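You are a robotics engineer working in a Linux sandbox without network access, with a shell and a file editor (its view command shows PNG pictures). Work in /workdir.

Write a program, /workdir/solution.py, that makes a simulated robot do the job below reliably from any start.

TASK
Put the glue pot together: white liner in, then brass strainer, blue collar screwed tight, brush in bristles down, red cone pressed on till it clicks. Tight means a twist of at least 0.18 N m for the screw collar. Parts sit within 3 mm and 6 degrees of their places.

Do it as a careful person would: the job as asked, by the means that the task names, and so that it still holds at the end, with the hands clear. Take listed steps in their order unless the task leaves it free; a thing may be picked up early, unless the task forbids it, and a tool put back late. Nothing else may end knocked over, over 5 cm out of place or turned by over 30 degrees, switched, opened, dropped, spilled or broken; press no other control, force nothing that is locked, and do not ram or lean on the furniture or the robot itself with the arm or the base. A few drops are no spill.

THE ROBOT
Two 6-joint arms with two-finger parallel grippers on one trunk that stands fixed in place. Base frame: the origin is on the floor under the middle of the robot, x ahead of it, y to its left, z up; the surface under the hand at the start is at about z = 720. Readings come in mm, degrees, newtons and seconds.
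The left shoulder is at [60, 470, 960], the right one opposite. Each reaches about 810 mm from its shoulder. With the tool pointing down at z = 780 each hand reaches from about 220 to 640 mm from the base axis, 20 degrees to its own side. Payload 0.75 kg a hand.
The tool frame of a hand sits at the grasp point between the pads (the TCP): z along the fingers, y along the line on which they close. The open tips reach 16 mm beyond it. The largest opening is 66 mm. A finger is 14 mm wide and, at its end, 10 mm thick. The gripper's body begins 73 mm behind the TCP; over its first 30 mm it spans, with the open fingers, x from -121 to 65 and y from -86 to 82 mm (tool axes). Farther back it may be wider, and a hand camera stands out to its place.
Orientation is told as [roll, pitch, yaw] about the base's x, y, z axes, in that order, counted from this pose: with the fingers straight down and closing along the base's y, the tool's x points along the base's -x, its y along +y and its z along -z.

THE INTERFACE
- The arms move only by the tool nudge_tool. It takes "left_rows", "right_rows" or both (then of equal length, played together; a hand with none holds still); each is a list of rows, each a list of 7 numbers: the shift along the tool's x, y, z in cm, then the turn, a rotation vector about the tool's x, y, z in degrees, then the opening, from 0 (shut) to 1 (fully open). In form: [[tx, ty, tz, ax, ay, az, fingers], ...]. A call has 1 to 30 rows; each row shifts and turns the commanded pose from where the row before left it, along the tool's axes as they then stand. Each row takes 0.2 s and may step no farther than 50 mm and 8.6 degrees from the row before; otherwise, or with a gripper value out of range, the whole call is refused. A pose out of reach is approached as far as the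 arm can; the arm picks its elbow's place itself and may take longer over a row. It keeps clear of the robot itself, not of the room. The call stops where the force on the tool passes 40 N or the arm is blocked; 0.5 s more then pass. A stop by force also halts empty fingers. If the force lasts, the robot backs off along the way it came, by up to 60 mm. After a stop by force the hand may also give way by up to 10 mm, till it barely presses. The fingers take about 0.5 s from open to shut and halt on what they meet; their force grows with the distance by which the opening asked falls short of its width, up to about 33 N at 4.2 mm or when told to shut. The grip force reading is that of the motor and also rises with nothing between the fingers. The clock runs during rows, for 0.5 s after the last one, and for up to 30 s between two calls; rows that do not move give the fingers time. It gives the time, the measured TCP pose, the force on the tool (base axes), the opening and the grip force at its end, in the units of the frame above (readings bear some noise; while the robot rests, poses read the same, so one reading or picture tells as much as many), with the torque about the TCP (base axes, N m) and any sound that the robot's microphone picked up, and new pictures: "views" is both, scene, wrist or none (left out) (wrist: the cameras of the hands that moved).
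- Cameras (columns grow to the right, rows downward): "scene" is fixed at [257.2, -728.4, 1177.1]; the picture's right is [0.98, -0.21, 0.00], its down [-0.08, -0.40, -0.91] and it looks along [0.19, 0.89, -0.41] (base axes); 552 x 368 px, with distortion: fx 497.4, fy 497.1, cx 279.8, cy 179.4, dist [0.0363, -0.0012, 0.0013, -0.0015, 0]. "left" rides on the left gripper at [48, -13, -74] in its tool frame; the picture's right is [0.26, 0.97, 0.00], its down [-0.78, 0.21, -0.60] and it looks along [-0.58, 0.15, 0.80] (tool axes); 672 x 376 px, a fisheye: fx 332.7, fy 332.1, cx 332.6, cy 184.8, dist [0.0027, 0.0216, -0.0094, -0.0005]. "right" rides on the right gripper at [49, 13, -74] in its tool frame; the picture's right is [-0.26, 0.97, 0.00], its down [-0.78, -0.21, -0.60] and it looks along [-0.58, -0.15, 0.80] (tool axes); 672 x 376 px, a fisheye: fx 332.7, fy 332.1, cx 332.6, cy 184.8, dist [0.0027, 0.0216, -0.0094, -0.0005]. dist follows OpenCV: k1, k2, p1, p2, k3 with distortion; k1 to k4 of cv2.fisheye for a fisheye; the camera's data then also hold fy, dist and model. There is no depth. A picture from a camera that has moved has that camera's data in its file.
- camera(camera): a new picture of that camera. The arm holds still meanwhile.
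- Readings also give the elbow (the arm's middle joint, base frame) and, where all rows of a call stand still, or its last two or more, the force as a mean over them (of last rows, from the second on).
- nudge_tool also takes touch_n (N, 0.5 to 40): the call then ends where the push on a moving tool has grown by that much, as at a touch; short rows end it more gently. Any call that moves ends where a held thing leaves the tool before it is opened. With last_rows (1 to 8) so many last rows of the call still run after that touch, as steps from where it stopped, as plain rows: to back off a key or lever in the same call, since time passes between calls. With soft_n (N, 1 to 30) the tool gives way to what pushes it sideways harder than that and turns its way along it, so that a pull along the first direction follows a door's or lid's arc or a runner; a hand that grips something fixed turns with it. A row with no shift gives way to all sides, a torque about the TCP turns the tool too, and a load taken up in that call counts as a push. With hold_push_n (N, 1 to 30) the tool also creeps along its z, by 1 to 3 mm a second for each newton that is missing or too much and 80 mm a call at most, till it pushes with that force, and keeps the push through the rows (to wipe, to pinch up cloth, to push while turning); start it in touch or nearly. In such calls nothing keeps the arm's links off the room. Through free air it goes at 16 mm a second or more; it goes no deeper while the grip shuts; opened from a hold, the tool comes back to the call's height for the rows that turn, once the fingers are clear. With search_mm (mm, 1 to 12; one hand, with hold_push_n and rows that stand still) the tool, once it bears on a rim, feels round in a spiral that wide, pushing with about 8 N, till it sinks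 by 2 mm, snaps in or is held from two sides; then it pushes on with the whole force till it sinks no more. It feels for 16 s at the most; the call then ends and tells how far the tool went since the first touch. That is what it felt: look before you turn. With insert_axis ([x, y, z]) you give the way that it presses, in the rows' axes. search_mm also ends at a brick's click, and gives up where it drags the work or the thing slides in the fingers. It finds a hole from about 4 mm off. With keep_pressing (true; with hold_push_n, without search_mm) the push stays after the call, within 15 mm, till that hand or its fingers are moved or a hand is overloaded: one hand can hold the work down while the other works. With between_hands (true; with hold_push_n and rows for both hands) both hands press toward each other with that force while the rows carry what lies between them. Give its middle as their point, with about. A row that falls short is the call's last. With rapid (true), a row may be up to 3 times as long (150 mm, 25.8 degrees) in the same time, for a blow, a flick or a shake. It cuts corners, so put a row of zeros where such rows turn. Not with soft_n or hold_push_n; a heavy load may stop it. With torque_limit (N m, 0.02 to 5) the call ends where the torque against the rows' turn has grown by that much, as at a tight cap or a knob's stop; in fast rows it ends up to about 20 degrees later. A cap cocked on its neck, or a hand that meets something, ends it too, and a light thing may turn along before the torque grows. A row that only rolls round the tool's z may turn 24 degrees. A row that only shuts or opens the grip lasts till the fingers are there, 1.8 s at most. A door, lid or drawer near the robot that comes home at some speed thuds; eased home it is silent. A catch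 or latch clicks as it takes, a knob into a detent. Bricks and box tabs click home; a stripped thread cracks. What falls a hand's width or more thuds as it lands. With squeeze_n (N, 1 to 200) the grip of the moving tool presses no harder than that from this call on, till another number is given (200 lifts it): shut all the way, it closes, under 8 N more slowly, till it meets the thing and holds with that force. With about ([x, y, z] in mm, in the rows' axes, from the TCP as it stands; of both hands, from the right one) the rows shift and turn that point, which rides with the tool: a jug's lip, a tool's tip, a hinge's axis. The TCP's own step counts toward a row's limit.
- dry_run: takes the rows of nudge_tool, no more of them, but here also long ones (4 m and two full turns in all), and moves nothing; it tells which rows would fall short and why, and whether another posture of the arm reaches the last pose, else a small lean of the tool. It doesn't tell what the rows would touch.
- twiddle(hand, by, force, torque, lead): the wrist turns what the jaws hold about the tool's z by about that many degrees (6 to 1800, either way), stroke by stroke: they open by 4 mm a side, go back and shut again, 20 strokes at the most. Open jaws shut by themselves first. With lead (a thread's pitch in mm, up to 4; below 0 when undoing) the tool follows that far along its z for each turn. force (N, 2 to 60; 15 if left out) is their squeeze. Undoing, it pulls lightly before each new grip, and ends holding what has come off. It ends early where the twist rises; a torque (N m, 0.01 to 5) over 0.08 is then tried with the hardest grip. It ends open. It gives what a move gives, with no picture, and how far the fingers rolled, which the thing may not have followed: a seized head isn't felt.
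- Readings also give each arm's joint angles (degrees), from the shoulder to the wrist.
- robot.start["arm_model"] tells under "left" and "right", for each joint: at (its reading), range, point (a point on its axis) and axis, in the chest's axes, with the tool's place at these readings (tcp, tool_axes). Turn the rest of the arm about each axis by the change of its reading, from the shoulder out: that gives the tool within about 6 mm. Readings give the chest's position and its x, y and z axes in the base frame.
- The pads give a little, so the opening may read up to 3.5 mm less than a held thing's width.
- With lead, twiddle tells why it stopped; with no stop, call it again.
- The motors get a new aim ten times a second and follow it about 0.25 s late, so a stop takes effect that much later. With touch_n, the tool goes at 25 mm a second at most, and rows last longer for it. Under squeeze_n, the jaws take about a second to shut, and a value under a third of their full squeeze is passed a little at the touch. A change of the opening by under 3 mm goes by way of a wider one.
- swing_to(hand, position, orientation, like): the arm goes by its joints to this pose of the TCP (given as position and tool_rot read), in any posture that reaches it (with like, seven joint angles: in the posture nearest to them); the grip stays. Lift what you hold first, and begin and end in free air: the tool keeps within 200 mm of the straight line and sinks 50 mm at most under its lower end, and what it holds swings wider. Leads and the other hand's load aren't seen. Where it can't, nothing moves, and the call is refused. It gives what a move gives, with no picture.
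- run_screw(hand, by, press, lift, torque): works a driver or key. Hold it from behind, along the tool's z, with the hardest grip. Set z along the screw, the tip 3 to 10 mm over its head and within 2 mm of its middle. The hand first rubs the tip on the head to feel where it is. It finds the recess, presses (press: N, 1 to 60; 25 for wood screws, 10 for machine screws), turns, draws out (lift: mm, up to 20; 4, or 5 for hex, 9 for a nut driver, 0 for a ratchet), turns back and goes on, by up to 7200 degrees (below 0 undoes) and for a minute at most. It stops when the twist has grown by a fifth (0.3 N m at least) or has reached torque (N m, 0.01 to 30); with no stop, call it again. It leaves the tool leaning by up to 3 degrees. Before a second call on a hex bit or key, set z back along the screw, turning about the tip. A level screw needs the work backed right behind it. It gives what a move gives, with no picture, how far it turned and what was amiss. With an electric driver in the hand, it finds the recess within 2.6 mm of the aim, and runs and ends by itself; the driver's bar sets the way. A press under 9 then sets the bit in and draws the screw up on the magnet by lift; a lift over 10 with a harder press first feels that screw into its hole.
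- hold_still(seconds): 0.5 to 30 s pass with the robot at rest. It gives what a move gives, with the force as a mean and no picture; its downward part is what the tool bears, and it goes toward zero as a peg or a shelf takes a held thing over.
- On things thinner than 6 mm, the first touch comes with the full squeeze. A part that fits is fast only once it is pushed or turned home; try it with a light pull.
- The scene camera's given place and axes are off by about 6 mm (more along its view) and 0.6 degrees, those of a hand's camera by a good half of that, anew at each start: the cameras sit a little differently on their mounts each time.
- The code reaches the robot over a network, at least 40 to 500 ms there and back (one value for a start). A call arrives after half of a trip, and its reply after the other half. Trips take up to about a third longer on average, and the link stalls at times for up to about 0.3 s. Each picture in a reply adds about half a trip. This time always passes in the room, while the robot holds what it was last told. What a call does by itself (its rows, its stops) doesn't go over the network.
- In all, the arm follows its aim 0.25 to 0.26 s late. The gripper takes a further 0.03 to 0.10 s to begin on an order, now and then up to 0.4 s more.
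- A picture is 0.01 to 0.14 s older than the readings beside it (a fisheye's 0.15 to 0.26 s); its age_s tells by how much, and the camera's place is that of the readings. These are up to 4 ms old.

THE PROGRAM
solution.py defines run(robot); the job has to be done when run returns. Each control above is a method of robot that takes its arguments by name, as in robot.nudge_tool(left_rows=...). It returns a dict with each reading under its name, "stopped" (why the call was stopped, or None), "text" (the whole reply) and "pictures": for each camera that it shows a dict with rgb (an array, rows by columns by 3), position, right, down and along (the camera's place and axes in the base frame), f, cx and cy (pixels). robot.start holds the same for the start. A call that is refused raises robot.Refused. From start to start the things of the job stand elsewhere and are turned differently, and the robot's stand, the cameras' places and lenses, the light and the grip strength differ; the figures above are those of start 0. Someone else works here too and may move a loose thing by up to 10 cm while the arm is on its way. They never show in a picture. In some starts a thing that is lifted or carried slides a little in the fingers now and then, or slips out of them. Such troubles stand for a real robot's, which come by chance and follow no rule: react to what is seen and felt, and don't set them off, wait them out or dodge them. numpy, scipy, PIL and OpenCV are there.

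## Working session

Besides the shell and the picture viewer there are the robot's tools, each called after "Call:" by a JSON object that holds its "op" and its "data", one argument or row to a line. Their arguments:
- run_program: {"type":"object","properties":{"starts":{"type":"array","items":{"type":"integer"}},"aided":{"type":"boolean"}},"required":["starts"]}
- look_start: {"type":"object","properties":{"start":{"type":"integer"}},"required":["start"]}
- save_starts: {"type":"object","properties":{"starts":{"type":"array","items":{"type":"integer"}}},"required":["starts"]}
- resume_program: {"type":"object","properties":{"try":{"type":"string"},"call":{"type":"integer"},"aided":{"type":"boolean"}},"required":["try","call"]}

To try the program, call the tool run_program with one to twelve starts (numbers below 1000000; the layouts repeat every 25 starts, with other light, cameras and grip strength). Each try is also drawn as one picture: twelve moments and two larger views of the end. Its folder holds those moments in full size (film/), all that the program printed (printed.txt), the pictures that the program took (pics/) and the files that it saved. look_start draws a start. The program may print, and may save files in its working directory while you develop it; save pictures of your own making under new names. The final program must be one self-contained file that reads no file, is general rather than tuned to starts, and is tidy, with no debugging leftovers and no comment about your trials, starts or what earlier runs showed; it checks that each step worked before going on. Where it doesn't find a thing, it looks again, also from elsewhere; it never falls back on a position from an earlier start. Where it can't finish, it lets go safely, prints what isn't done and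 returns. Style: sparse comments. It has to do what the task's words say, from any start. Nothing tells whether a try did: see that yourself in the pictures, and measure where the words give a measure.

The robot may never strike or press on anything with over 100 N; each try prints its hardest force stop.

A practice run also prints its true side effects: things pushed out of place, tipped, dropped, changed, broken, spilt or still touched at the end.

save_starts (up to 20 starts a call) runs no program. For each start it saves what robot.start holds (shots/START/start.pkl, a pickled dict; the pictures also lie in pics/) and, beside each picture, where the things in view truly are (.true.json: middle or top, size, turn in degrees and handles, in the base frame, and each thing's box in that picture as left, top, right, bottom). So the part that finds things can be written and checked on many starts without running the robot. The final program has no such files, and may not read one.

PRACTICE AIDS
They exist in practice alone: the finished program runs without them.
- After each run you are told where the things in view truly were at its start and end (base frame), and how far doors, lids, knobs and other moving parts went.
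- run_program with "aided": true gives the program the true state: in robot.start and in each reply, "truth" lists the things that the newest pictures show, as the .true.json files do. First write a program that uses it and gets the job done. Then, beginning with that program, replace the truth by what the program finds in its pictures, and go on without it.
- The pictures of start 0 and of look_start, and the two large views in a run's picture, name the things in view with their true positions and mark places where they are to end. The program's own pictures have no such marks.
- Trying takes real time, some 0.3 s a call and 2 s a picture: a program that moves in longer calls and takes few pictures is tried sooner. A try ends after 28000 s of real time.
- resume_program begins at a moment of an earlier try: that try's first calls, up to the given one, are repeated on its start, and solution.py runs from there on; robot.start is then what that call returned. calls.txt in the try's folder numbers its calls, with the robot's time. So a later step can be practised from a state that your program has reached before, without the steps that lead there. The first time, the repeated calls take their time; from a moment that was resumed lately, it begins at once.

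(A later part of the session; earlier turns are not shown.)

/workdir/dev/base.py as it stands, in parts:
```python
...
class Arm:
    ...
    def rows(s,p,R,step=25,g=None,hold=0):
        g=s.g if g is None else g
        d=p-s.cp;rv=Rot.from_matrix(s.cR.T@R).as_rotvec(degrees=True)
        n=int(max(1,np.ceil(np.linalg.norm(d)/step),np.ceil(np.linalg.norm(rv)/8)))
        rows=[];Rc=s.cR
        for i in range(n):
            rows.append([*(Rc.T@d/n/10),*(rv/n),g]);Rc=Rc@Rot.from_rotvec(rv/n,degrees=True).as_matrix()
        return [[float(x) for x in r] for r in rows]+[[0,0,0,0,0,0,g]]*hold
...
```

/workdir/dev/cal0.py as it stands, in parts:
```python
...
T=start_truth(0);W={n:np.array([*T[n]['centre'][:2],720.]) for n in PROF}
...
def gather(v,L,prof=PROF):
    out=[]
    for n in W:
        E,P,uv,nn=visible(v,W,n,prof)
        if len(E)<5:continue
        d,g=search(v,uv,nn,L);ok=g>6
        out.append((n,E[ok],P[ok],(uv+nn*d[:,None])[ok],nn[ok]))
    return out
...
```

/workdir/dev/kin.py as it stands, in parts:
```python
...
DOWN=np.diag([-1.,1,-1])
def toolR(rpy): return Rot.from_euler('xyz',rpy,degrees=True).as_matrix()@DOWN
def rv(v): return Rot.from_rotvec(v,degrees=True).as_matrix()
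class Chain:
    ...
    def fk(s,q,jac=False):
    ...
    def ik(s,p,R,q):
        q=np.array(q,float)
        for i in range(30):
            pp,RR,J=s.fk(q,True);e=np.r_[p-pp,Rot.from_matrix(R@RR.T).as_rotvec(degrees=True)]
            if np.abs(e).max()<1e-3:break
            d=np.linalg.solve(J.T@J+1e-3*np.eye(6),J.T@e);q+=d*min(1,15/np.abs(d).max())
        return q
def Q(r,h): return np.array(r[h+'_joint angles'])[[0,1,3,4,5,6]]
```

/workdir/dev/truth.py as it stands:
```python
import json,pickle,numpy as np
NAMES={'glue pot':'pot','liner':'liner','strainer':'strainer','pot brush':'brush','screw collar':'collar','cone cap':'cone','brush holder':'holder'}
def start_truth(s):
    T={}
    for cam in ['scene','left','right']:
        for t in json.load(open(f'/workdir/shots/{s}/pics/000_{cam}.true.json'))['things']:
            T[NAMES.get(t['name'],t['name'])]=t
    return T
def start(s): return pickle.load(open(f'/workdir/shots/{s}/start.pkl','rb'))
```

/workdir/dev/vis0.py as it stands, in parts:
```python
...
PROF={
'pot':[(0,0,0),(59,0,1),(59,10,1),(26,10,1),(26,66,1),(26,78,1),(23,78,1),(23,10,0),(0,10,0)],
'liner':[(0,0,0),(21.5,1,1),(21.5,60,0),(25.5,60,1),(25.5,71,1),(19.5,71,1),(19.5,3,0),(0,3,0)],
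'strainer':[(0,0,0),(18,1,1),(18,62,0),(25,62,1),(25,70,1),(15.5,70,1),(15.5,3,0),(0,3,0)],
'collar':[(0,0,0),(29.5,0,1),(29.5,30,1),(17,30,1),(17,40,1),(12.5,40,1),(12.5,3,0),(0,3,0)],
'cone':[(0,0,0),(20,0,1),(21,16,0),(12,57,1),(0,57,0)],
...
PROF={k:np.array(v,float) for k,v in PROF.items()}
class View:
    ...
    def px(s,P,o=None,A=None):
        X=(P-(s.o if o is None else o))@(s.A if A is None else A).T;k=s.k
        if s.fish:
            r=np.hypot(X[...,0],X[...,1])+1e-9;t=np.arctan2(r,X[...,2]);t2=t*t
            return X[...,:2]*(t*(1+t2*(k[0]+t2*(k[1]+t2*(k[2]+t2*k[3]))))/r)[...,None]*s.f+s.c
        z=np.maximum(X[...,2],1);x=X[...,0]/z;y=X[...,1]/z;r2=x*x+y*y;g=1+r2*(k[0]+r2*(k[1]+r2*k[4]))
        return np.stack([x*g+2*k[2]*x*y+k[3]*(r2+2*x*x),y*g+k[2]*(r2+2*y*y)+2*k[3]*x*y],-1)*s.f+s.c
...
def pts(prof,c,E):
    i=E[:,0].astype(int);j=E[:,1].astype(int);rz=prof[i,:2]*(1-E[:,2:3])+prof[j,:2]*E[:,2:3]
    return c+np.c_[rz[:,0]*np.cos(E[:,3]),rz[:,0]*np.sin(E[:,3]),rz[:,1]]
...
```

View /workdir/dev/a.png

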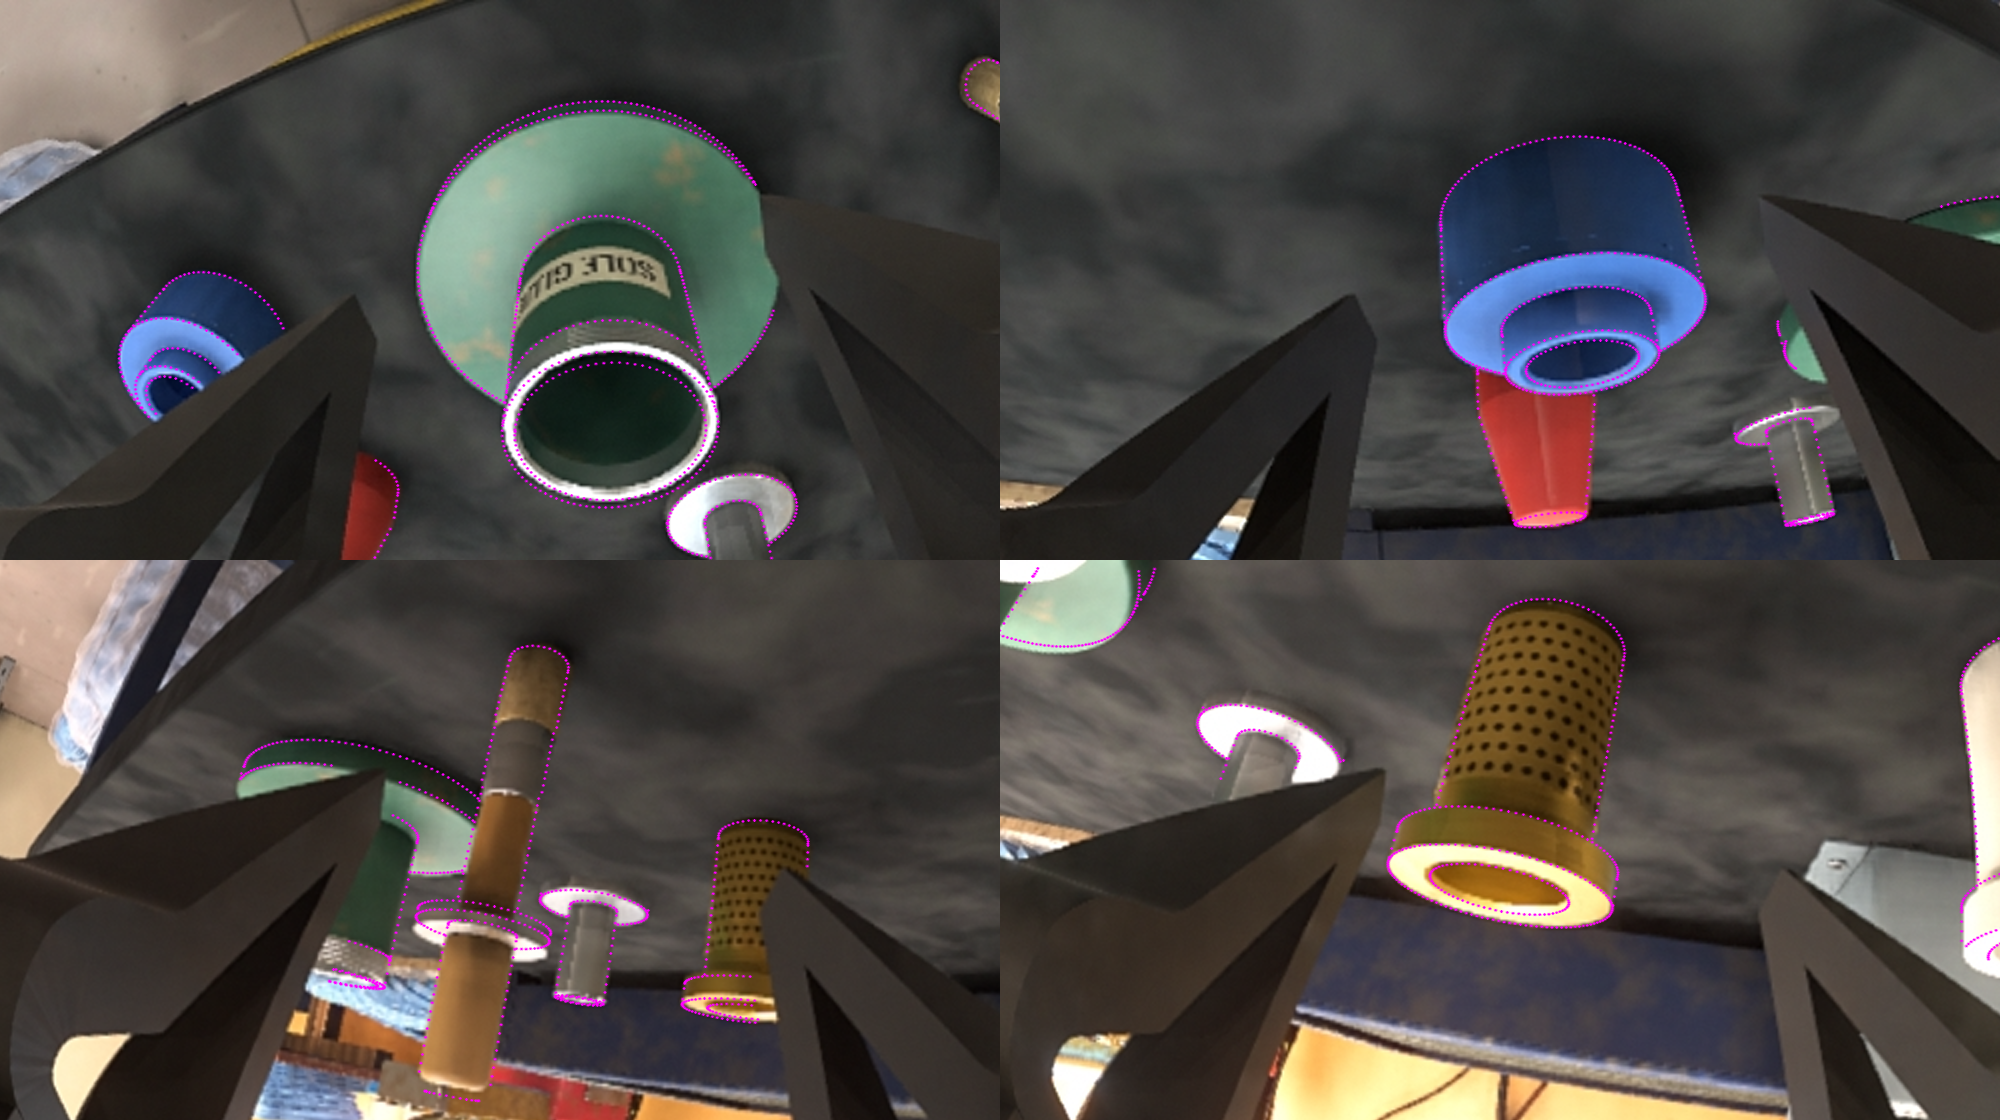

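```bash
cd /workdir/dev; cat > cal1.py <<'E'
from cal0 import *
from scipy.sparse import lil_matrix
for v,(o,A) in zip(V,pickle.load(open('poses0.pkl','rb'))): v.o=o;v.A=A
# parameter -> list of (vertex, column)
G={'pot':[[(1,0)],[(2,0)],[(2,1),(3,1)],[(3,0)],[(4,0)],[(5,0)],[(4,1)],[(5,1),(6,1)],[(6,0),(7,0)]],
'liner':[[(1,0),(2,0)],[(1,1)],[(2,1),(3,1)],[(3,0),(4,0)],[(4,1),(5,1)],[(5,0),(6,0)]],
'strainer':[[(1,0),(2,0)],[(1,1)],[(2,1),(3,1)],[(3,0),(4,0)],[(4,1),(5,1)],[(5,0),(6,0)]],
'collar':[[(1,0)],[(2,0)],[(2,1),(3,1)],[(3,0)],[(4,0)],[(4,1),(5,1)],[(5,0),(6,0)]],
'cone':[[(1,0)],[(2,0)],[(2,1)],[(3,0)],[(3,1),(4,1)]],
'brush':[[(1,0),(2,0)],[(1,1)],[(3,0),(4,0)],[(5,0),(6,0)],[(6,1),(7,1)],[(7,0),(8,0)],[(8,1),(9,1)],[(9,0),(10,0)],[(11,0)],[(11,1),(12,1)]],
'holder':[[(1,0),(2,0)],[(2,1),(3,1)],[(3,0),(4,0)],[(4,1),(5,1)],[(5,0),(6,0)]]}
PROF['pot'][5:7,1]=76;PROF['pot'][4,1]=65;PROF['brush'][6:10,1]+=2;PROF['brush'][10:,1]-=1
gp=[(n,g) for n in G for g in G[n]];names=list(W);W0={n:W[n].copy() for n in W};ng=len(gp)+14
def apply(x):
    pr={n:PROF[n].copy() for n in PROF}
    for k,(n,g) in enumerate(gp):
        for i,c in g:pr[n][i,c]+=x[k]
    return pr,{n:W[n]+[*x[len(gp)+2*i:len(gp)+2*i+2],0] for i,n in enumerate(names)}
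for L in(4,3,3,2,2,2,1.5,1.5):
    H=np.zeros((ng+6*len(V),)*2);b=np.zeros(len(H));rs=[]
    var=[apply(np.eye(ng)[k]*0.01) for k in range(ng)]
    for vi,v in enumerate(V):
        for n,E,P,m,nn in gather(v,L):
            res=lambda P,o=None,A=None:((v.px(P,o,A)-m)*nn).sum(1)
            r=res(P);J=np.zeros((len(r),len(H)))
            for k in range(ng):
                if (k<len(gp) and gp[k][0]==n) or (k>=len(gp) and names[(k-len(gp))//2]==n): J[:,k]=(res(pts(var[k][0][n],var[k][1][n],E))-r)/0.01
            for k in range(6):
                e=np.eye(6)[k]*0.01;J[:,ng+6*vi+k]=(res(P,v.o+e[:3],rv(e[3:])@v.A)-r)/0.01
            w=1/(1+(r/(L/4))**2);H+=J.T@(J*w[:,None]);b+=J.T@(w*r);rs.append(r)
    H+=np.eye(len(H))*0.3
    for i,n in enumerate(names):
        for c in(0,1):k=len(gp)+2*i+c;H[k,k]+=30;b[k]+=30*(W[n][c]-W0[n][c])
    x=-np.linalg.solve(H,b);pr,Wn=apply(x);PROF.update(pr);W.update(Wn)
    for vi,v in enumerate(V):e=x[ng+6*vi:ng+6*vi+6];v.o=v.o+e[:3];v.A=rv(e[3:])@v.A
    print(L,np.median(np.abs(np.concatenate(rs))))
for n in PROF:print(n,W[n]-W0[n],[tuple(float(a) for a in p[:2].round(1)) for p in PROF[n]])
for i,v in enumerate(V):print(i,v.h[0],'dpos',v.o-v.o0,'drot',Rot.from_matrix(v.A.T@v.A0).as_rotvec(degrees=True),'q',Q(v.r,v.h).round())
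pickle.dump(([(v.o,v.A) for v in V],PROF,W),open('poses1.pkl','wb'))
E
time python3 cal1.py
```

```text
4 0.6065841503410252
3 0.38481365144060553
3 0.3036039471614079
2 0.2652028128485415
2 0.24843874573585364
2 0.244431652127847
1.5 0.23268608748661312
1.5 0.22503063082600666
pot [-0.16 -0.03  0.  ] [(0.0, 0.0), (58.4, 0.0), (58.5, 12.6), (25.5, 12.6), (26.0, 67.2), (26.0, 76.8), (22.6, 76.8), (22.6, 10.0), (0.0, 10.0)]
liner [-0.29  0.36  0.  ] [(0.0, 0.0), (22.3, 2.1), (22.3, 60.4), (25.5, 60.4), (25.5, 70.2), (18.9, 70.2), (18.9, 3.0), (0.0, 3.0)]
strainer [ 0.28 -0.28  0.  ] [(0.0, 0.0), (18.6, 2.3), (18.6, 61.3), (24.9, 61.3), (24.9, 69.2), (16.8, 69.2), (16.8, 3.0), (0.0, 3.0)]
collar [ 0.23 -0.09  0.  ] [(0.0, 0.0), (29.7, 0.0), (29.6, 29.6), (17.4, 29.6), (16.3, 39.4), (12.1, 39.4), (12.1, 3.0), (0.0, 3.0)]
cone [-0.38  0.19  0.  ] [(0.0, 0.0), (21.1, 0.0), (21.0, 16.1), (12.5, 55.8), (0.0, 55.8)]
brush [ 0.28 -0.12  0.  ] [(0.0, 0.0), (8.7, 2.6), (8.7, 21.0), (7.6, 21.0), (7.6, 40.0), (6.6, 40.0), (6.6, 80.0), (15.5, 80.0), (15.5, 80.4), (7.9, 80.4), (7.9, 110.0), (6.7, 113.3), (0.0, 113.3)]
holder [ 0.06 -0.03  0.  ] [(0.0, 0.0), (29.6, 0.0), (29.6, 6.2), (13.3, 6.2), (13.3, 57.5), (11.3, 57.5), (11.3, 6.0), (0.0, 6.0)]
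0 r dpos [-1.93  3.29  0.57] drot [-0.65 -0.54  0.15] q [31. 26. 93.  0. 60. 31.]
1 r dpos [-2.62  3.99  0.49] drot [-0.88 -0.57  0.22] q [31. 32. 95.  0. 52. 31.]
2 r dpos [-3.19  4.88  0.68] drot [-1.02 -0.69 -0.25] q [28. 41. 62.  0. 76. 28.]
3 r dpos [-3.18  4.32  0.35] drot [-0.92 -0.62 -0.11] q [28. 46. 65.  0. 69. 28.]
4 r dpos [-3.81  4.29  0.83] drot [-0.75 -0.93 -0.21] q [44. 44. 53.  0. 82. 44.]
5 r dpos [-3.65  4.17  0.78] drot [-0.74 -0.86 -0.09] q [44. 47. 58.  0. 74. 44.]
6 r dpos [-3.58  3.87  0.12] drot [-0.7  -0.9   0.04] q [48. 38. 75.  0. 66. 48.]
7 r dpos [-3.3   4.22  0.56] drot [-0.81 -0.79 -0.27] q [41. 55. 39.  0. 86. 41.]
8 l dpos [-1.7   2.94  5.57] drot [-1.64  1.84 -0.71] q [31. 43. 57.  1. 79. 31.]
9 l dpos [-1.71  2.72  5.11] drot [-1.53  1.91 -0.48] q [31. 47. 60.  1. 73. 31.]
10 l dpos [-0.67  3.63  7.61] drot [-1.81  1.62 -1.2 ] q [36. 62. 25.  1. 95. 36.]
11 l dpos [-0.85  2.84  4.73] drot [-1.5   1.85 -1.03] q [36. 63. 34.  1. 85. 36.]
12 l dpos [-0.65  3.37  4.9 ] drot [-1.23  2.   -0.75] q [46. 34. 69.  0. 79. 46.]
13 l dpos [-0.47  3.05  5.06] drot [-1.07  1.97 -0.58] q [46. 35. 74.  0. 70. 46.]
14 r dpos [-3.56  3.31 -0.6 ] drot [ 0.09 -0.4   0.45] q [ 31.  21. 133.   0.  -5.   0.]
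15 r dpos [-4.07  4.05 -0.79] drot [ 0.38 -0.12  0.57] q [ 32.  25. 142.   0. -32.   0.]
16 r dpos [-3.85  3.8  -0.98] drot [ 0.33 -0.23  0.53] q [ 31.  22. 141.  -1. -28.   1.]
17 r dpos [-4.02  3.44 -1.3 ] drot [ 0.32 -0.29  0.5 ] q [ 32.  19. 139.   1. -23.  -0.]
18 r dpos [-3.6   2.57 -0.55] drot [-0.15 -0.6   0.28] q [ 32.  12. 126.  -0.  16.   0.]
19 r dpos [-3.55  1.48 -0.97] drot [-0.1  -0.42  0.32] q [ 19.   8. 131.  46.  20. -78.]
20 l dpos [-1.29  8.02 -1.78] drot [0.58 1.09 1.3 ] q [ 32.  29. 117.   0.  -7.   0.]
21 l dpos [-3.14  5.57  0.9 ] drot [-0.82  1.69  0.09] q [32. 31. 95.  0. 33. -0.]
22 l dpos [ 1.14  9.05 -1.61] drot [0.77 0.67 1.25] q [ 50.  27. 117.   4.  -4.  -3.]
23 l dpos [-0.98  7.53  1.34] drot [-0.41  1.85  0.05] q [50. 28. 96.  0. 36.  0.]
24 l dpos [ 0.66  7.53 -1.58] drot [0.59 0.96 1.07] q [ 49.  39.  91. -57.  21.  78.]
25 l dpos [-1.48  7.45  0.6 ] drot [-0.66  1.71 -0.2 ] q [41. 44. 70. -0. 40.  0.]
26 r dpos [-3.54  1.09 -0.19] drot [-0.2  -0.86  0.13] q [ 31.  24.  98.   0.  48. -24.]
27 r dpos [-4.02  1.26  3.82] drot [-0.18 -0.9   0.17] q [ 31.  28.  98.   0.  44. -24.]
28 r dpos [-3.84  1.14  2.83] drot [-0.18 -0.73  0.23] q [ 31.  32.  98.   0.  40. -24.]
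29 r dpos [-3.58  1.24  0.27] drot [-0.22 -0.67  0.23] q [ 32.  32.  98.   0.  40. -24.]
real	0m19.962s
user	0m35.099s
sys	0m1.713s
```

```bash
cd /workdir/dev; cat > cal2.py <<'E'
from cal0 import *
poses,_,_=pickle.load(open('poses1.pkl','rb'));st=start(0)
for h in('right','left'):
    C=Chain(st,h);rows=[];ys=[];ids=[]
    for i,(v,(o,A)) in enumerate(zip(V,poses)):
        if v.h!=h or i in(27,28):continue
        q=Q(v.r,h);p,R,J=C.fk(q,True);w=J[3:]
        Jc=J.copy();Jc[:3]+=np.cross(w.T,v.o0-p).T*np.pi/180
        y=np.r_[o-v.o0,Rot.from_matrix(A.T@v.A0).as_rotvec(degrees=True)]
        # gravity moments of a mass in the gripper, and of a mass along the forearm
        g=lambda pt:-(J[2]+np.cross(w.T,pt-p)[:,2]*np.pi/180)*180/np.pi/300
        tg=g(p+R@[0,0,-110]);tx=g(p+R@[-30,0,-110])-tg
        HE=np.zeros((6,6));HE[:3,:3]=R;HE[3:,3:]=R
        rows.append(dict(off=Jc,he=HE,flex=Jc*tg,flexx=Jc*tx,sg=Jc*np.tanh((tg+0.3*tx)*30)));ys.append(y);ids.append((i,tg))
    for use in(['off','he'],['off','he','flex'],['off','he','flex','flexx'],['off','he','flex','sg']):
        sig=dict(off=[1.5]*6,he=[4]*3+[.35]*3,flex=[.7,.7,.7,2,2,1],flexx=[0.01,.01,.01,3,3,.01],sg=[.01,.01,.01,1,1,.01])
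        X=np.vstack([np.hstack([r[k] for k in use]) for r in rows]);S=np.concatenate([sig[k] for k in use]);y=np.concatenate(ys);wt=np.tile([1/.4]*3+[1/.1]*3,len(ys))
        th=np.linalg.solve((X*wt[:,None]).T@(X*wt[:,None])+np.diag(1/S**2),(X*wt[:,None]).T@(y*wt));res=(y-X@th).reshape(-1,6)
        print(h,use,'rms',res.std(0));print('   ',th.reshape(-1,6).tolist().__repr__() if 0 else th.reshape(-1,6).round(2).tolist())
    for (i,tg),r in zip(ids,res):print(i,r,tg[3:5])
E
python3 cal2.py; python3 - <<'E'
from truth import *
for s in (0,1,9,10): 
    for c in('left','scene'):p=start(s)['pictures'][c];print(s,c,p['f'],p['fy'],p['cx'],p['cy'],p['dist'],p['age_s'])
E
```

```text
right ['off', 'he'] rms [0.27 0.23 0.28 0.08 0.08 0.05]
    [[0.42, -0.02, -0.1, -0.82, 0.04, 0.71], [2.24, 2.23, -0.31, 0.23, -0.28, 0.03]]
right ['off', 'he', 'flex'] rms [0.28 0.24 0.24 0.07 0.08 0.05]
    [[0.42, 0.0, 0.07, -0.83, 0.08, 0.72], [2.16, 2.19, -0.19, 0.23, -0.27, 0.03], [0.0, -0.02, -0.19, 0.07, -0.73, 0.0]]
right ['off', 'he', 'flex', 'flexx'] rms [0.28 0.24 0.24 0.07 0.07 0.05]
    [[0.43, 0.02, 0.06, -0.83, 0.04, 0.72], [2.09, 2.18, -0.21, 0.23, -0.29, 0.03], [0.0, -0.03, -0.18, 0.05, -0.71, 0.0], [0.0, 0.0, -0.0, 0.26, 0.69, 0.0]]
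right ['off', 'he', 'flex', 'sg'] rms [0.27 0.26 0.23 0.07 0.07 0.04]
    [[0.4, 0.04, 0.0, -0.84, 0.47, 0.71], [2.2, 2.41, -0.26, 0.19, -0.28, 0.02], [0.0, -0.04, -0.12, -0.01, 0.16, 0.0], [0.0, 0.0, 0.0, -0.0, -0.54, 0.0]]
0 [ 0.85 -0.49  0.19  0.14  0.14  0.07] [-0.  0.]
1 [ 0.24  0.14  0.13 -0.13  0.06  0.05] [-0.  0.]
2 [-0.25  0.56  0.09 -0.13  0.   -0.12] [-0.  0.]
3 [-0.27 -0.03 -0.22 -0.06  0.06 -0.07] [-0.  0.]
4 [-0.27  0.23  0.29  0.03 -0.07  0.02] [-0.  0.]
5 [-0.13  0.1   0.27  0.02 -0.02  0.02] [0. 0.]
6 [-0.07  0.12 -0.29  0.01 -0.06  0.04] [0. 0.]
7 [ 0.32 -0.05 -0.04  0.01  0.03  0.  ] [ 0. -0.]
14 [0.18 0.11 0.08 0.02 0.01 0.02] [0.   0.15]
15 [0.06 0.07 0.37 0.02 0.09 0.01] [0.   0.21]
16 [ 0.15 -0.13  0.14  0.03  0.02 -0.01] [-0.    0.21]
17 [-0.11 -0.42 -0.23  0.06  0.   -0.02] [0.   0.21]
18 [-0.15 -0.22 -0.17 -0.02 -0.02  0.  ] [0.   0.13]
19 [-0.05  0.22 -0.17  0.02 -0.1   0.01] [-0.05  0.05]
26 [-0.05 -0.23 -0.49  0.09 -0.1   0.02] [-0.    0.06]
29 [-0.03 -0.22 -0.    0.02  0.06  0.03] [-0.    0.05]
left ['off', 'he'] rms [0.25 0.83 0.92 0.14 0.22 0.15]
    [[-1.12, 0.16, -0.18, 2.25, 0.93, -2.12], [3.61, -2.71, -3.45, 0.35, -0.04, 0.13]]
left ['off', 'he', 'flex'] rms [0.28 0.76 0.76 0.14 0.16 0.13]
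    [[-0.97, 1.34, -0.74, 2.36, 0.79, -2.06], [2.68, -1.36, -4.09, 0.23, -0.15, 0.12], [0.0, -0.63, 0.61, 0.26, 1.38, -0.0]]
left ['off', 'he', 'flex', 'flexx'] rms [0.23 0.82 0.73 0.11 0.13 0.11]
    [[-1.05, 1.1, -0.54, 2.47, 0.64, -2.14], [3.6, -1.93, -3.75, 0.25, 0.08, 0.12], [0.0, -0.51, 0.33, -0.11, 1.03, 0.0], [0.0, 0.0, 0.0, -5.25, 1.09, 0.0]]
left ['off', 'he', 'flex', 'sg'] rms [0.22 0.79 0.74 0.14 0.12 0.11]
    [[-1.0, 1.17, -0.52, 2.43, 0.5, -2.08], [3.39, -1.5, -3.96, 0.23, 0.07, 0.12], [0.0, -0.54, 0.31, 3.89, 0.26, 0.0], [0.0, 0.0, -0.0, -0.55, 0.32, 0.0]]
8 [ 0.14 -0.68  0.55  0.09  0.06  0.1 ] [-0.  0.]
9 [ 0.01 -0.84  0.07  0.16  0.16  0.08] [-0.  0.]
10 [ 0.34 -0.84  1.74 -0.05 -0.2   0.1 ] [-0.   -0.01]
11 [ 0.01 -1.24 -1.14  0.24  0.03 -0.11] [-0.   -0.01]
12 [ 0.03  1.16  0.15  0.03 -0.06 -0.03] [-0.   -0.01]
13 [ 0.34  0.66  0.48  0.03 -0.05 -0.07] [-0.  0.]
20 [ 0.55 -0.14  0.02  0.09  0.14  0.09] [0.  0.2]
21 [-0.14 -0.26 -0.47 -0.13  0.11 -0.21] [-0.    0.11]
22 [ 0.6   0.88  0.15  0.07 -0.19  0.14] [0.   0.19]
23 [ 0.2   1.18  0.03 -0.23  0.08 -0.15] [-0.    0.11]
24 [ 0.36 -0.27 -0.41 -0.16  0.14 -0.03] [0.07 0.05]
25 [ 0.16  0.   -1.11 -0.12  0.08 -0.11] [0.   0.13]
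0 left 332.7 332.1 332.6 184.8 [ 0.0027  0.0216 -0.0094 -0.0005] 0.16
0 scene 497.4 497.1 279.8 179.4 [ 0.0363 -0.0012  0.0013 -0.0015  0.    ] 0.101
1 left 332.7 332.1 332.6 184.8 [ 0.0027  0.0216 -0.0094 -0.0005] 0.177
1 scene 497.4 497.1 279.8 179.4 [ 0.0363 -0.0012  0.0013 -0.0015  0.    ] 0.113
9 left 332.7 332.1 332.6 184.8 [ 0.0027  0.0216 -0.0094 -0.0005] 0.198
9 scene 497.4 497.1 279.8 179.4 [ 0.0363 -0.0012  0.0013 -0.0015  0.    ] 0.029
10 left 332.7 332.1 332.6 184.8 [ 0.0027  0.0216 -0.0094 -0.0005] 0.244
10 scene 467.4 467.1 279.8 179.4 [ 0.0363 -0.0012  0.0013 -0.0015  0.    ] 0.078
```

```bash
cd /workdir; cat > dev/arm0.py <<'E'
import pickle
np.set_printoptions(suppress=True,precision=2,linewidth=200)
LOG=[]
def save(name='log.pkl'): pickle.dump(LOG,open(name,'wb'))
SH={'left':np.array([60,470.,960]),'right':np.array([60,-470.,960])}
def pose_R(h,p,tilt,spin=0):
    d=np.array(p)-SH[h];az=np.degrees(np.arctan2(d[1],d[0]))
    return rv([0,0,az])@rv([0,-tilt,0])@DOWN@rv([0,0,spin])
class Arm:
    def __init__(s,robot,h,off=np.zeros(6)):
        s.robot=robot;s.h=h;s.C=Chain(robot.start,h);s.take(robot.start);s.qc=s.q.copy();s.g=1.0;s.off=np.array(off)
    def take(s,r):
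        s.r=r;s.p=np.array(r[s.h+'_position']);s.R=toolR(r[s.h+'_tool_rot']);s.F=np.array(r[s.h+'_wrist_force']);s.q=s.C.ik(s.p,s.R,Q(r,s.h))
        s.pt,s.Rt=s.C.fk(s.q+getattr(s,'off',0))
    def play(s,qs,g=None,hold=0,tag='',quiet=False,**kw):
        if g is not None:s.g=g
        rows=[];p,R=s.C.fk(s.qc)
        for q in qs:
            p2,R2=s.C.fk(q);rows.append([float(x) for x in[*(R.T@(p2-p)/10),*Rot.from_matrix(R.T@R2).as_rotvec(degrees=True),s.g]]);p,R=p2,R2
        rows+=[[0,0,0,0,0,0,s.g]]*hold;q0=s.q.copy()
        r=s.robot.nudge_tool(**{s.h+'_rows':rows},**kw)
        if len(qs):s.qc=np.array(qs[-1])
        s.take(r);LOG.append(dict(tag=tag,h=s.h,qc=s.qc.copy(),q=s.q.copy(),r=dict(r)))
        extra=[l for l in r['text'].split('\n') if not l.startswith(('left_','right_','chest','time')) and 'joints allow' not in l]
        if not quiet:print(f"{tag} t={r['time']} p {s.pt.round(1)} lag {s.qc-s.q} F {s.F} op {r[s.h+'_opening']} {r[s.h+'_finger_force']} {r['stopped']} {extra}")
        return r
    def goq(s,q,step=25,**kw):
        p,R=s.C.fk(s.qc);p2,R2=s.C.fk(q)
        n=int(max(1,np.ceil(np.linalg.norm(p2-p)/step),np.ceil(np.abs(q-s.qc).max()/6)))
        return s.play([s.qc+(q-s.qc)*(i+1)/n for i in range(n)],**kw)
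    def go(s,p,R,**kw): return s.goq(s.C.ik(np.array(p,float),R,s.q)-s.off,**kw)
    def fine(s,p,R,n=3,**kw):
        q=s.C.ik(np.array(p,float),R,s.q)-s.off
        for i in range(n):r=s.goq(s.qc+q-s.q,**kw)
        return r
E
cat dev/kin.py dev/arm0.py > solution.py; cat >> solution.py <<'E'
def run(robot):
    T={t['name']:t for t in robot.start['truth']}
    L=Arm(robot,'left');A=Arm(robot,'right',[0.42,-0.02,-0.1,-0.82,0.04,0.71])
    L.go([330,330,1020],DOWN,tag='park')
    for p in ([400,-200,900],[520,-120,900]):
        A.go(p,pose_R('right',p,5),tag='post');q0=A.qc.copy()
        seq=list(np.arange(.5,4.1,.5))+list(np.arange(3.5,-4.1,-.5))+list(np.arange(-3.5,2.1,.5))
        for x in seq: A.goq(q0+x*np.array([1,1,-1,1,1,1]),tag='ramp',quiet=True)
        for x in (-4,4,-4,4,0): A.goq(q0+x*np.array([1,1,-1,1,1,1]),tag='big');A.play([],hold=3,tag='big2')
    for a,p in((A,[330,-300,1050]),(L,[330,300,1050])):
        a.go(p,rv([0,35,0])@DOWN,tag='floor')
        for g in (1,.75,.5,.25,0,1):a.play([],g=g,hold=4,views='wrist',tag='fing')
        a.go(p,DOWN)
    c=np.array([*T['glue pot']['centre'][:2],780.]);R=pose_R('right',c,0)
    A.go(c+[0,0,100],R);A.go(c+[0,0,50],R);A.fine(c+[0,0,45],R,tag='fine');A.play([],hold=2,views='wrist');A.fine(c,R,tag='fine',step=10)
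    A.play([],hold=2,views='wrist')
    A.play([],g=0,hold=3,views='both',tag='shut')
    for i in range(4):
        r=A.go(c+[0,0,10*(i+1)],R,step=4,hold=3,views='scene',tag='lift');print([t for t in r['truth'] if t['name']=='glue pot'],r['right_mean force'])
    A.go(c,R,step=4,hold=3);A.play([],g=1,hold=3,views='both');A.go(c+[0,0,100],R)
    c=np.array([400,-330,760.]);R=pose_R('right',c,0)
    A.go(c+[0,0,120],R,g=0);A.go(c,R)
    for tn in (3,8):
        r=A.go(c-[0,0,45],R,step=3,touch_n=tn,tag='touch');print(r['text'])
        A.play([],hold=3,tag='after');A.qc=A.q.copy()
        A.go(c+[0,0,30],R,tag='up');A.go(c,R,tag='down')
    r=A.play([],hold=10,hold_push_n=8,tag='push');print(r['text']);A.play([],hold=3,tag='after');A.qc=A.q.copy()
    A.go(c+[0,0,30],R,tag='up');A.go(c,R,tag='down')
    A.go(c+[0,0,130],R)
    save()
E
```

```text
(no output)
```

Call:
{"op": "run_program", "data": {
  "starts": [0],
  "aided": true
}}

```text
start 0: the program ran to its end; ended at 181 s after 144 calls; force stops 0; side effects: none; picture: runs/006_start0/film.png
truly, at the start (base frame, mm): glue pot middle [457.0, -91.0, 759.0], turned -86.0 degrees; liner middle [526.0, 185.0, 755.0], turned -6.0 degrees; strainer middle [539.0, 60.0, 755.0], turned -27.0 degrees; pot brush middle [414.0, 47.0, 777.0], turned 87.0 degrees; screw collar middle [444.0, -239.0, 740.0], turned 71.0 degrees; cone cap middle [533.0, -221.0, 748.0], turned 46.0 degrees; brush holder middle [592.0, -60.0, 749.0], turned -90.0 degrees; gluer switch middle [682.0, 205.0, 831.0], turned to -45.0 degrees (shut -45.0, open 45.0); belt switch middle [682.0, 262.0, 831.0], turned to -45.0 degrees (shut -45.0, open 45.0); belt speed dial middle [682.0, 319.0, 831.0], turned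 to -45.0 degrees (shut -45.0, open 45.0)
truly, at the end (base frame, mm): glue pot middle [443.0, -139.0, 759.0], turned -89.0 degrees; liner middle [526.0, 185.0, 755.0], turned -6.0 degrees; strainer middle [539.0, 60.0, 755.0], turned -27.0 degrees; pot brush middle [414.0, 47.0, 777.0], turned 87.0 degrees; screw collar middle [444.0, -239.0, 740.0], turned 71.0 degrees; cone cap middle [533.0, -221.0, 748.0], turned 46.0 degrees; brush holder middle [592.0, -60.0, 749.0], turned -90.0 degrees; belt speed dial middle [682.0, 319.0, 831.0], turned to -45.0 degrees (shut -45.0, open 45.0); belt switch middle [682.0, 262.0, 831.0], turned to -45.0 degrees (shut -45.0, open 45.0); heater switch middle [682.0, 376.0, 831.0], turned to -45.0 degrees (shut -45.0, open 45.0); gluer switch middle [682.0, 205.0, 831.0], turned to -45.0 degrees (shut -45.0, open 45.0); temperature dial middle [682.0, 433.0, 831.0], turned to 0.0 degrees (shut -45.0, open 45.0)
truly, parts that move: gluer switch turns from -45 (shut) to 45 (open) degrees: -45 at the start, -45 to -45 on the way, -45 at the end; belt switch turns from -45 (shut) to 45 (open) degrees: -45 at the start, -45 to -45 on the way, -45 at the end; belt speed dial turns from -45 (shut) to 45 (open) degrees: -45 at the start, -45 to -45 on the way, -45 at the end; heater switch turns from -45 (shut) to 45 (open) degrees: -45 at the start, -45 to -45 on the way, -45 at the end; temperature dial turns from -45 (shut) to 45 (open) degrees: 0 at the start, 0 to 0 on the way, 0 at the end
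ft_joint angles: [31.5, -7.4, 0.0, 100.9, 0.9, 86.8, 31.4]
left_elbow: [76.4, 458.1, 1267.7]
right_position: [400.3, -330.5, 736.1]
right_tool_rot: [0.3, -0.2, 22.0]
right_wrist_force: [-4.5, 0.0, 2.8]
right_wrist_torque: [0.07, -0.13, 0.04]
right_opening: 0.0
right_finger_force: 23.9
right_joint angles: [22.1, 30.7, 0.0, 116.4, 0.6, 32.8, -0.4]
right_elbow: [249.8, -394.3, 1188.0]
right joints allow a turn about the tool's z of: [170.0, -170.0]
chest position: [0.0, 0.2, 960.1]
chest axes: [[1.0, 0.0, 0.0001], [0.0, 1.0, 0.0], [-0.0001, 0.0, 1.0]]
stopped in row 12 (right hand): the force on the tool changed by as much as was asked; the commanded pose now lies on the row's line, as far along as the tool got
after t=170.8 p [ 401.  -328.9  736.7] lag [-0.18  3.54 -0.38  0.27 -2.88 -0.39] F [-5.2 -2.5  0.1] op 0.0 24.1 None []
up t=172.0 p [ 397.8 -329.8  780.2] lag [-0.23 -1.57  0.06  0.2   0.69 -0.53] F [ 1.3 -0.3 -4.8] op 0.0 23.8 None []
down t=173.1 p [ 404.  -327.1  766.5] lag [-0.23  0.92  0.19  0.16  0.07 -0.47] F [2.4 0.6 3.3] op 0.0 23.2 None []
push t=175.8 p [ 402.3 -327.8  736.6] lag [-0.25 -3.72  0.16  0.26  4.44 -0.55] F [-6.5 -3.9 20.4] op 0.0 23.3 None []
time: 175.8
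left_position: [330.4, 300.7, 1047.0]
left_tool_rot: [-0.6, 0.6, 0.0]
left_wrist_force: [0.4, -0.9, 0.4]
left_mean force: [0.9, -0.71, 0.67]
left_wrist_torque: [0.1, 0.04, 0.02]
left_opening: 66.2
left_finger_force: 0.1
left_joint angles: [31.5, -7.4, 0.0, 100.9, 0.9, 86.7, 31.4]
left_elbow: [76.4, 458.1, 1267.7]
right_position: [402.1, -329.2, 736.2]
right_tool_rot: [0.3, -0.8, 21.9]
right_wrist_force: [-6.5, -3.9, 20.4]
right_mean force: [-0.32, -0.54, 5.81]
right_wrist_torque: [-0.16, 0.48, -0.05]
right_opening: 0.0
right_finger_force: 23.3
right_joint angles: [22.2, 30.7, 0.0, 116.4, 0.6, 32.2, -0.2]
right_elbow: [248.3, -394.2, 1186.7]
right joints allow a turn about the tool's z of: [170.0, -170.0]
chest position: [-0.2, 0.3, 960.1]
chest axes: [[1.0, 0.0, 0.0004], [0.0, 1.0, -0.0001], [-0.0004, 0.0001, 1.0]]
after t=177.1 p [ 402.3 -327.8  736.6] lag [-0.25 -3.72  0.16  0.26  4.44 -0.55] F [-7.6 -3.1 23. ] op 0.0 23.7 None []
up t=178.3 p [ 395.2 -330.5  770. ] lag [-0.23 -3.11 -0.01  0.04  1.5  -0.2 ] F [ 2.5  1.6 -4.7] op 0.0 23.9 None []
down t=179.4 p [ 400.  -328.4  754.7] lag [-0.16 -0.91  0.18 -0.2   0.7  -0.01] F [ 0.1 -0.9  1.9] op 0.0 23.5 None []
 t=181.3 p [ 395.8 -332.   868.8] lag [ 0.08 -2.71 -0.88 -0.1   1.36  0.4 ] F [-1.3  0.9 -4.9] op 0.0 23.7 None []
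```

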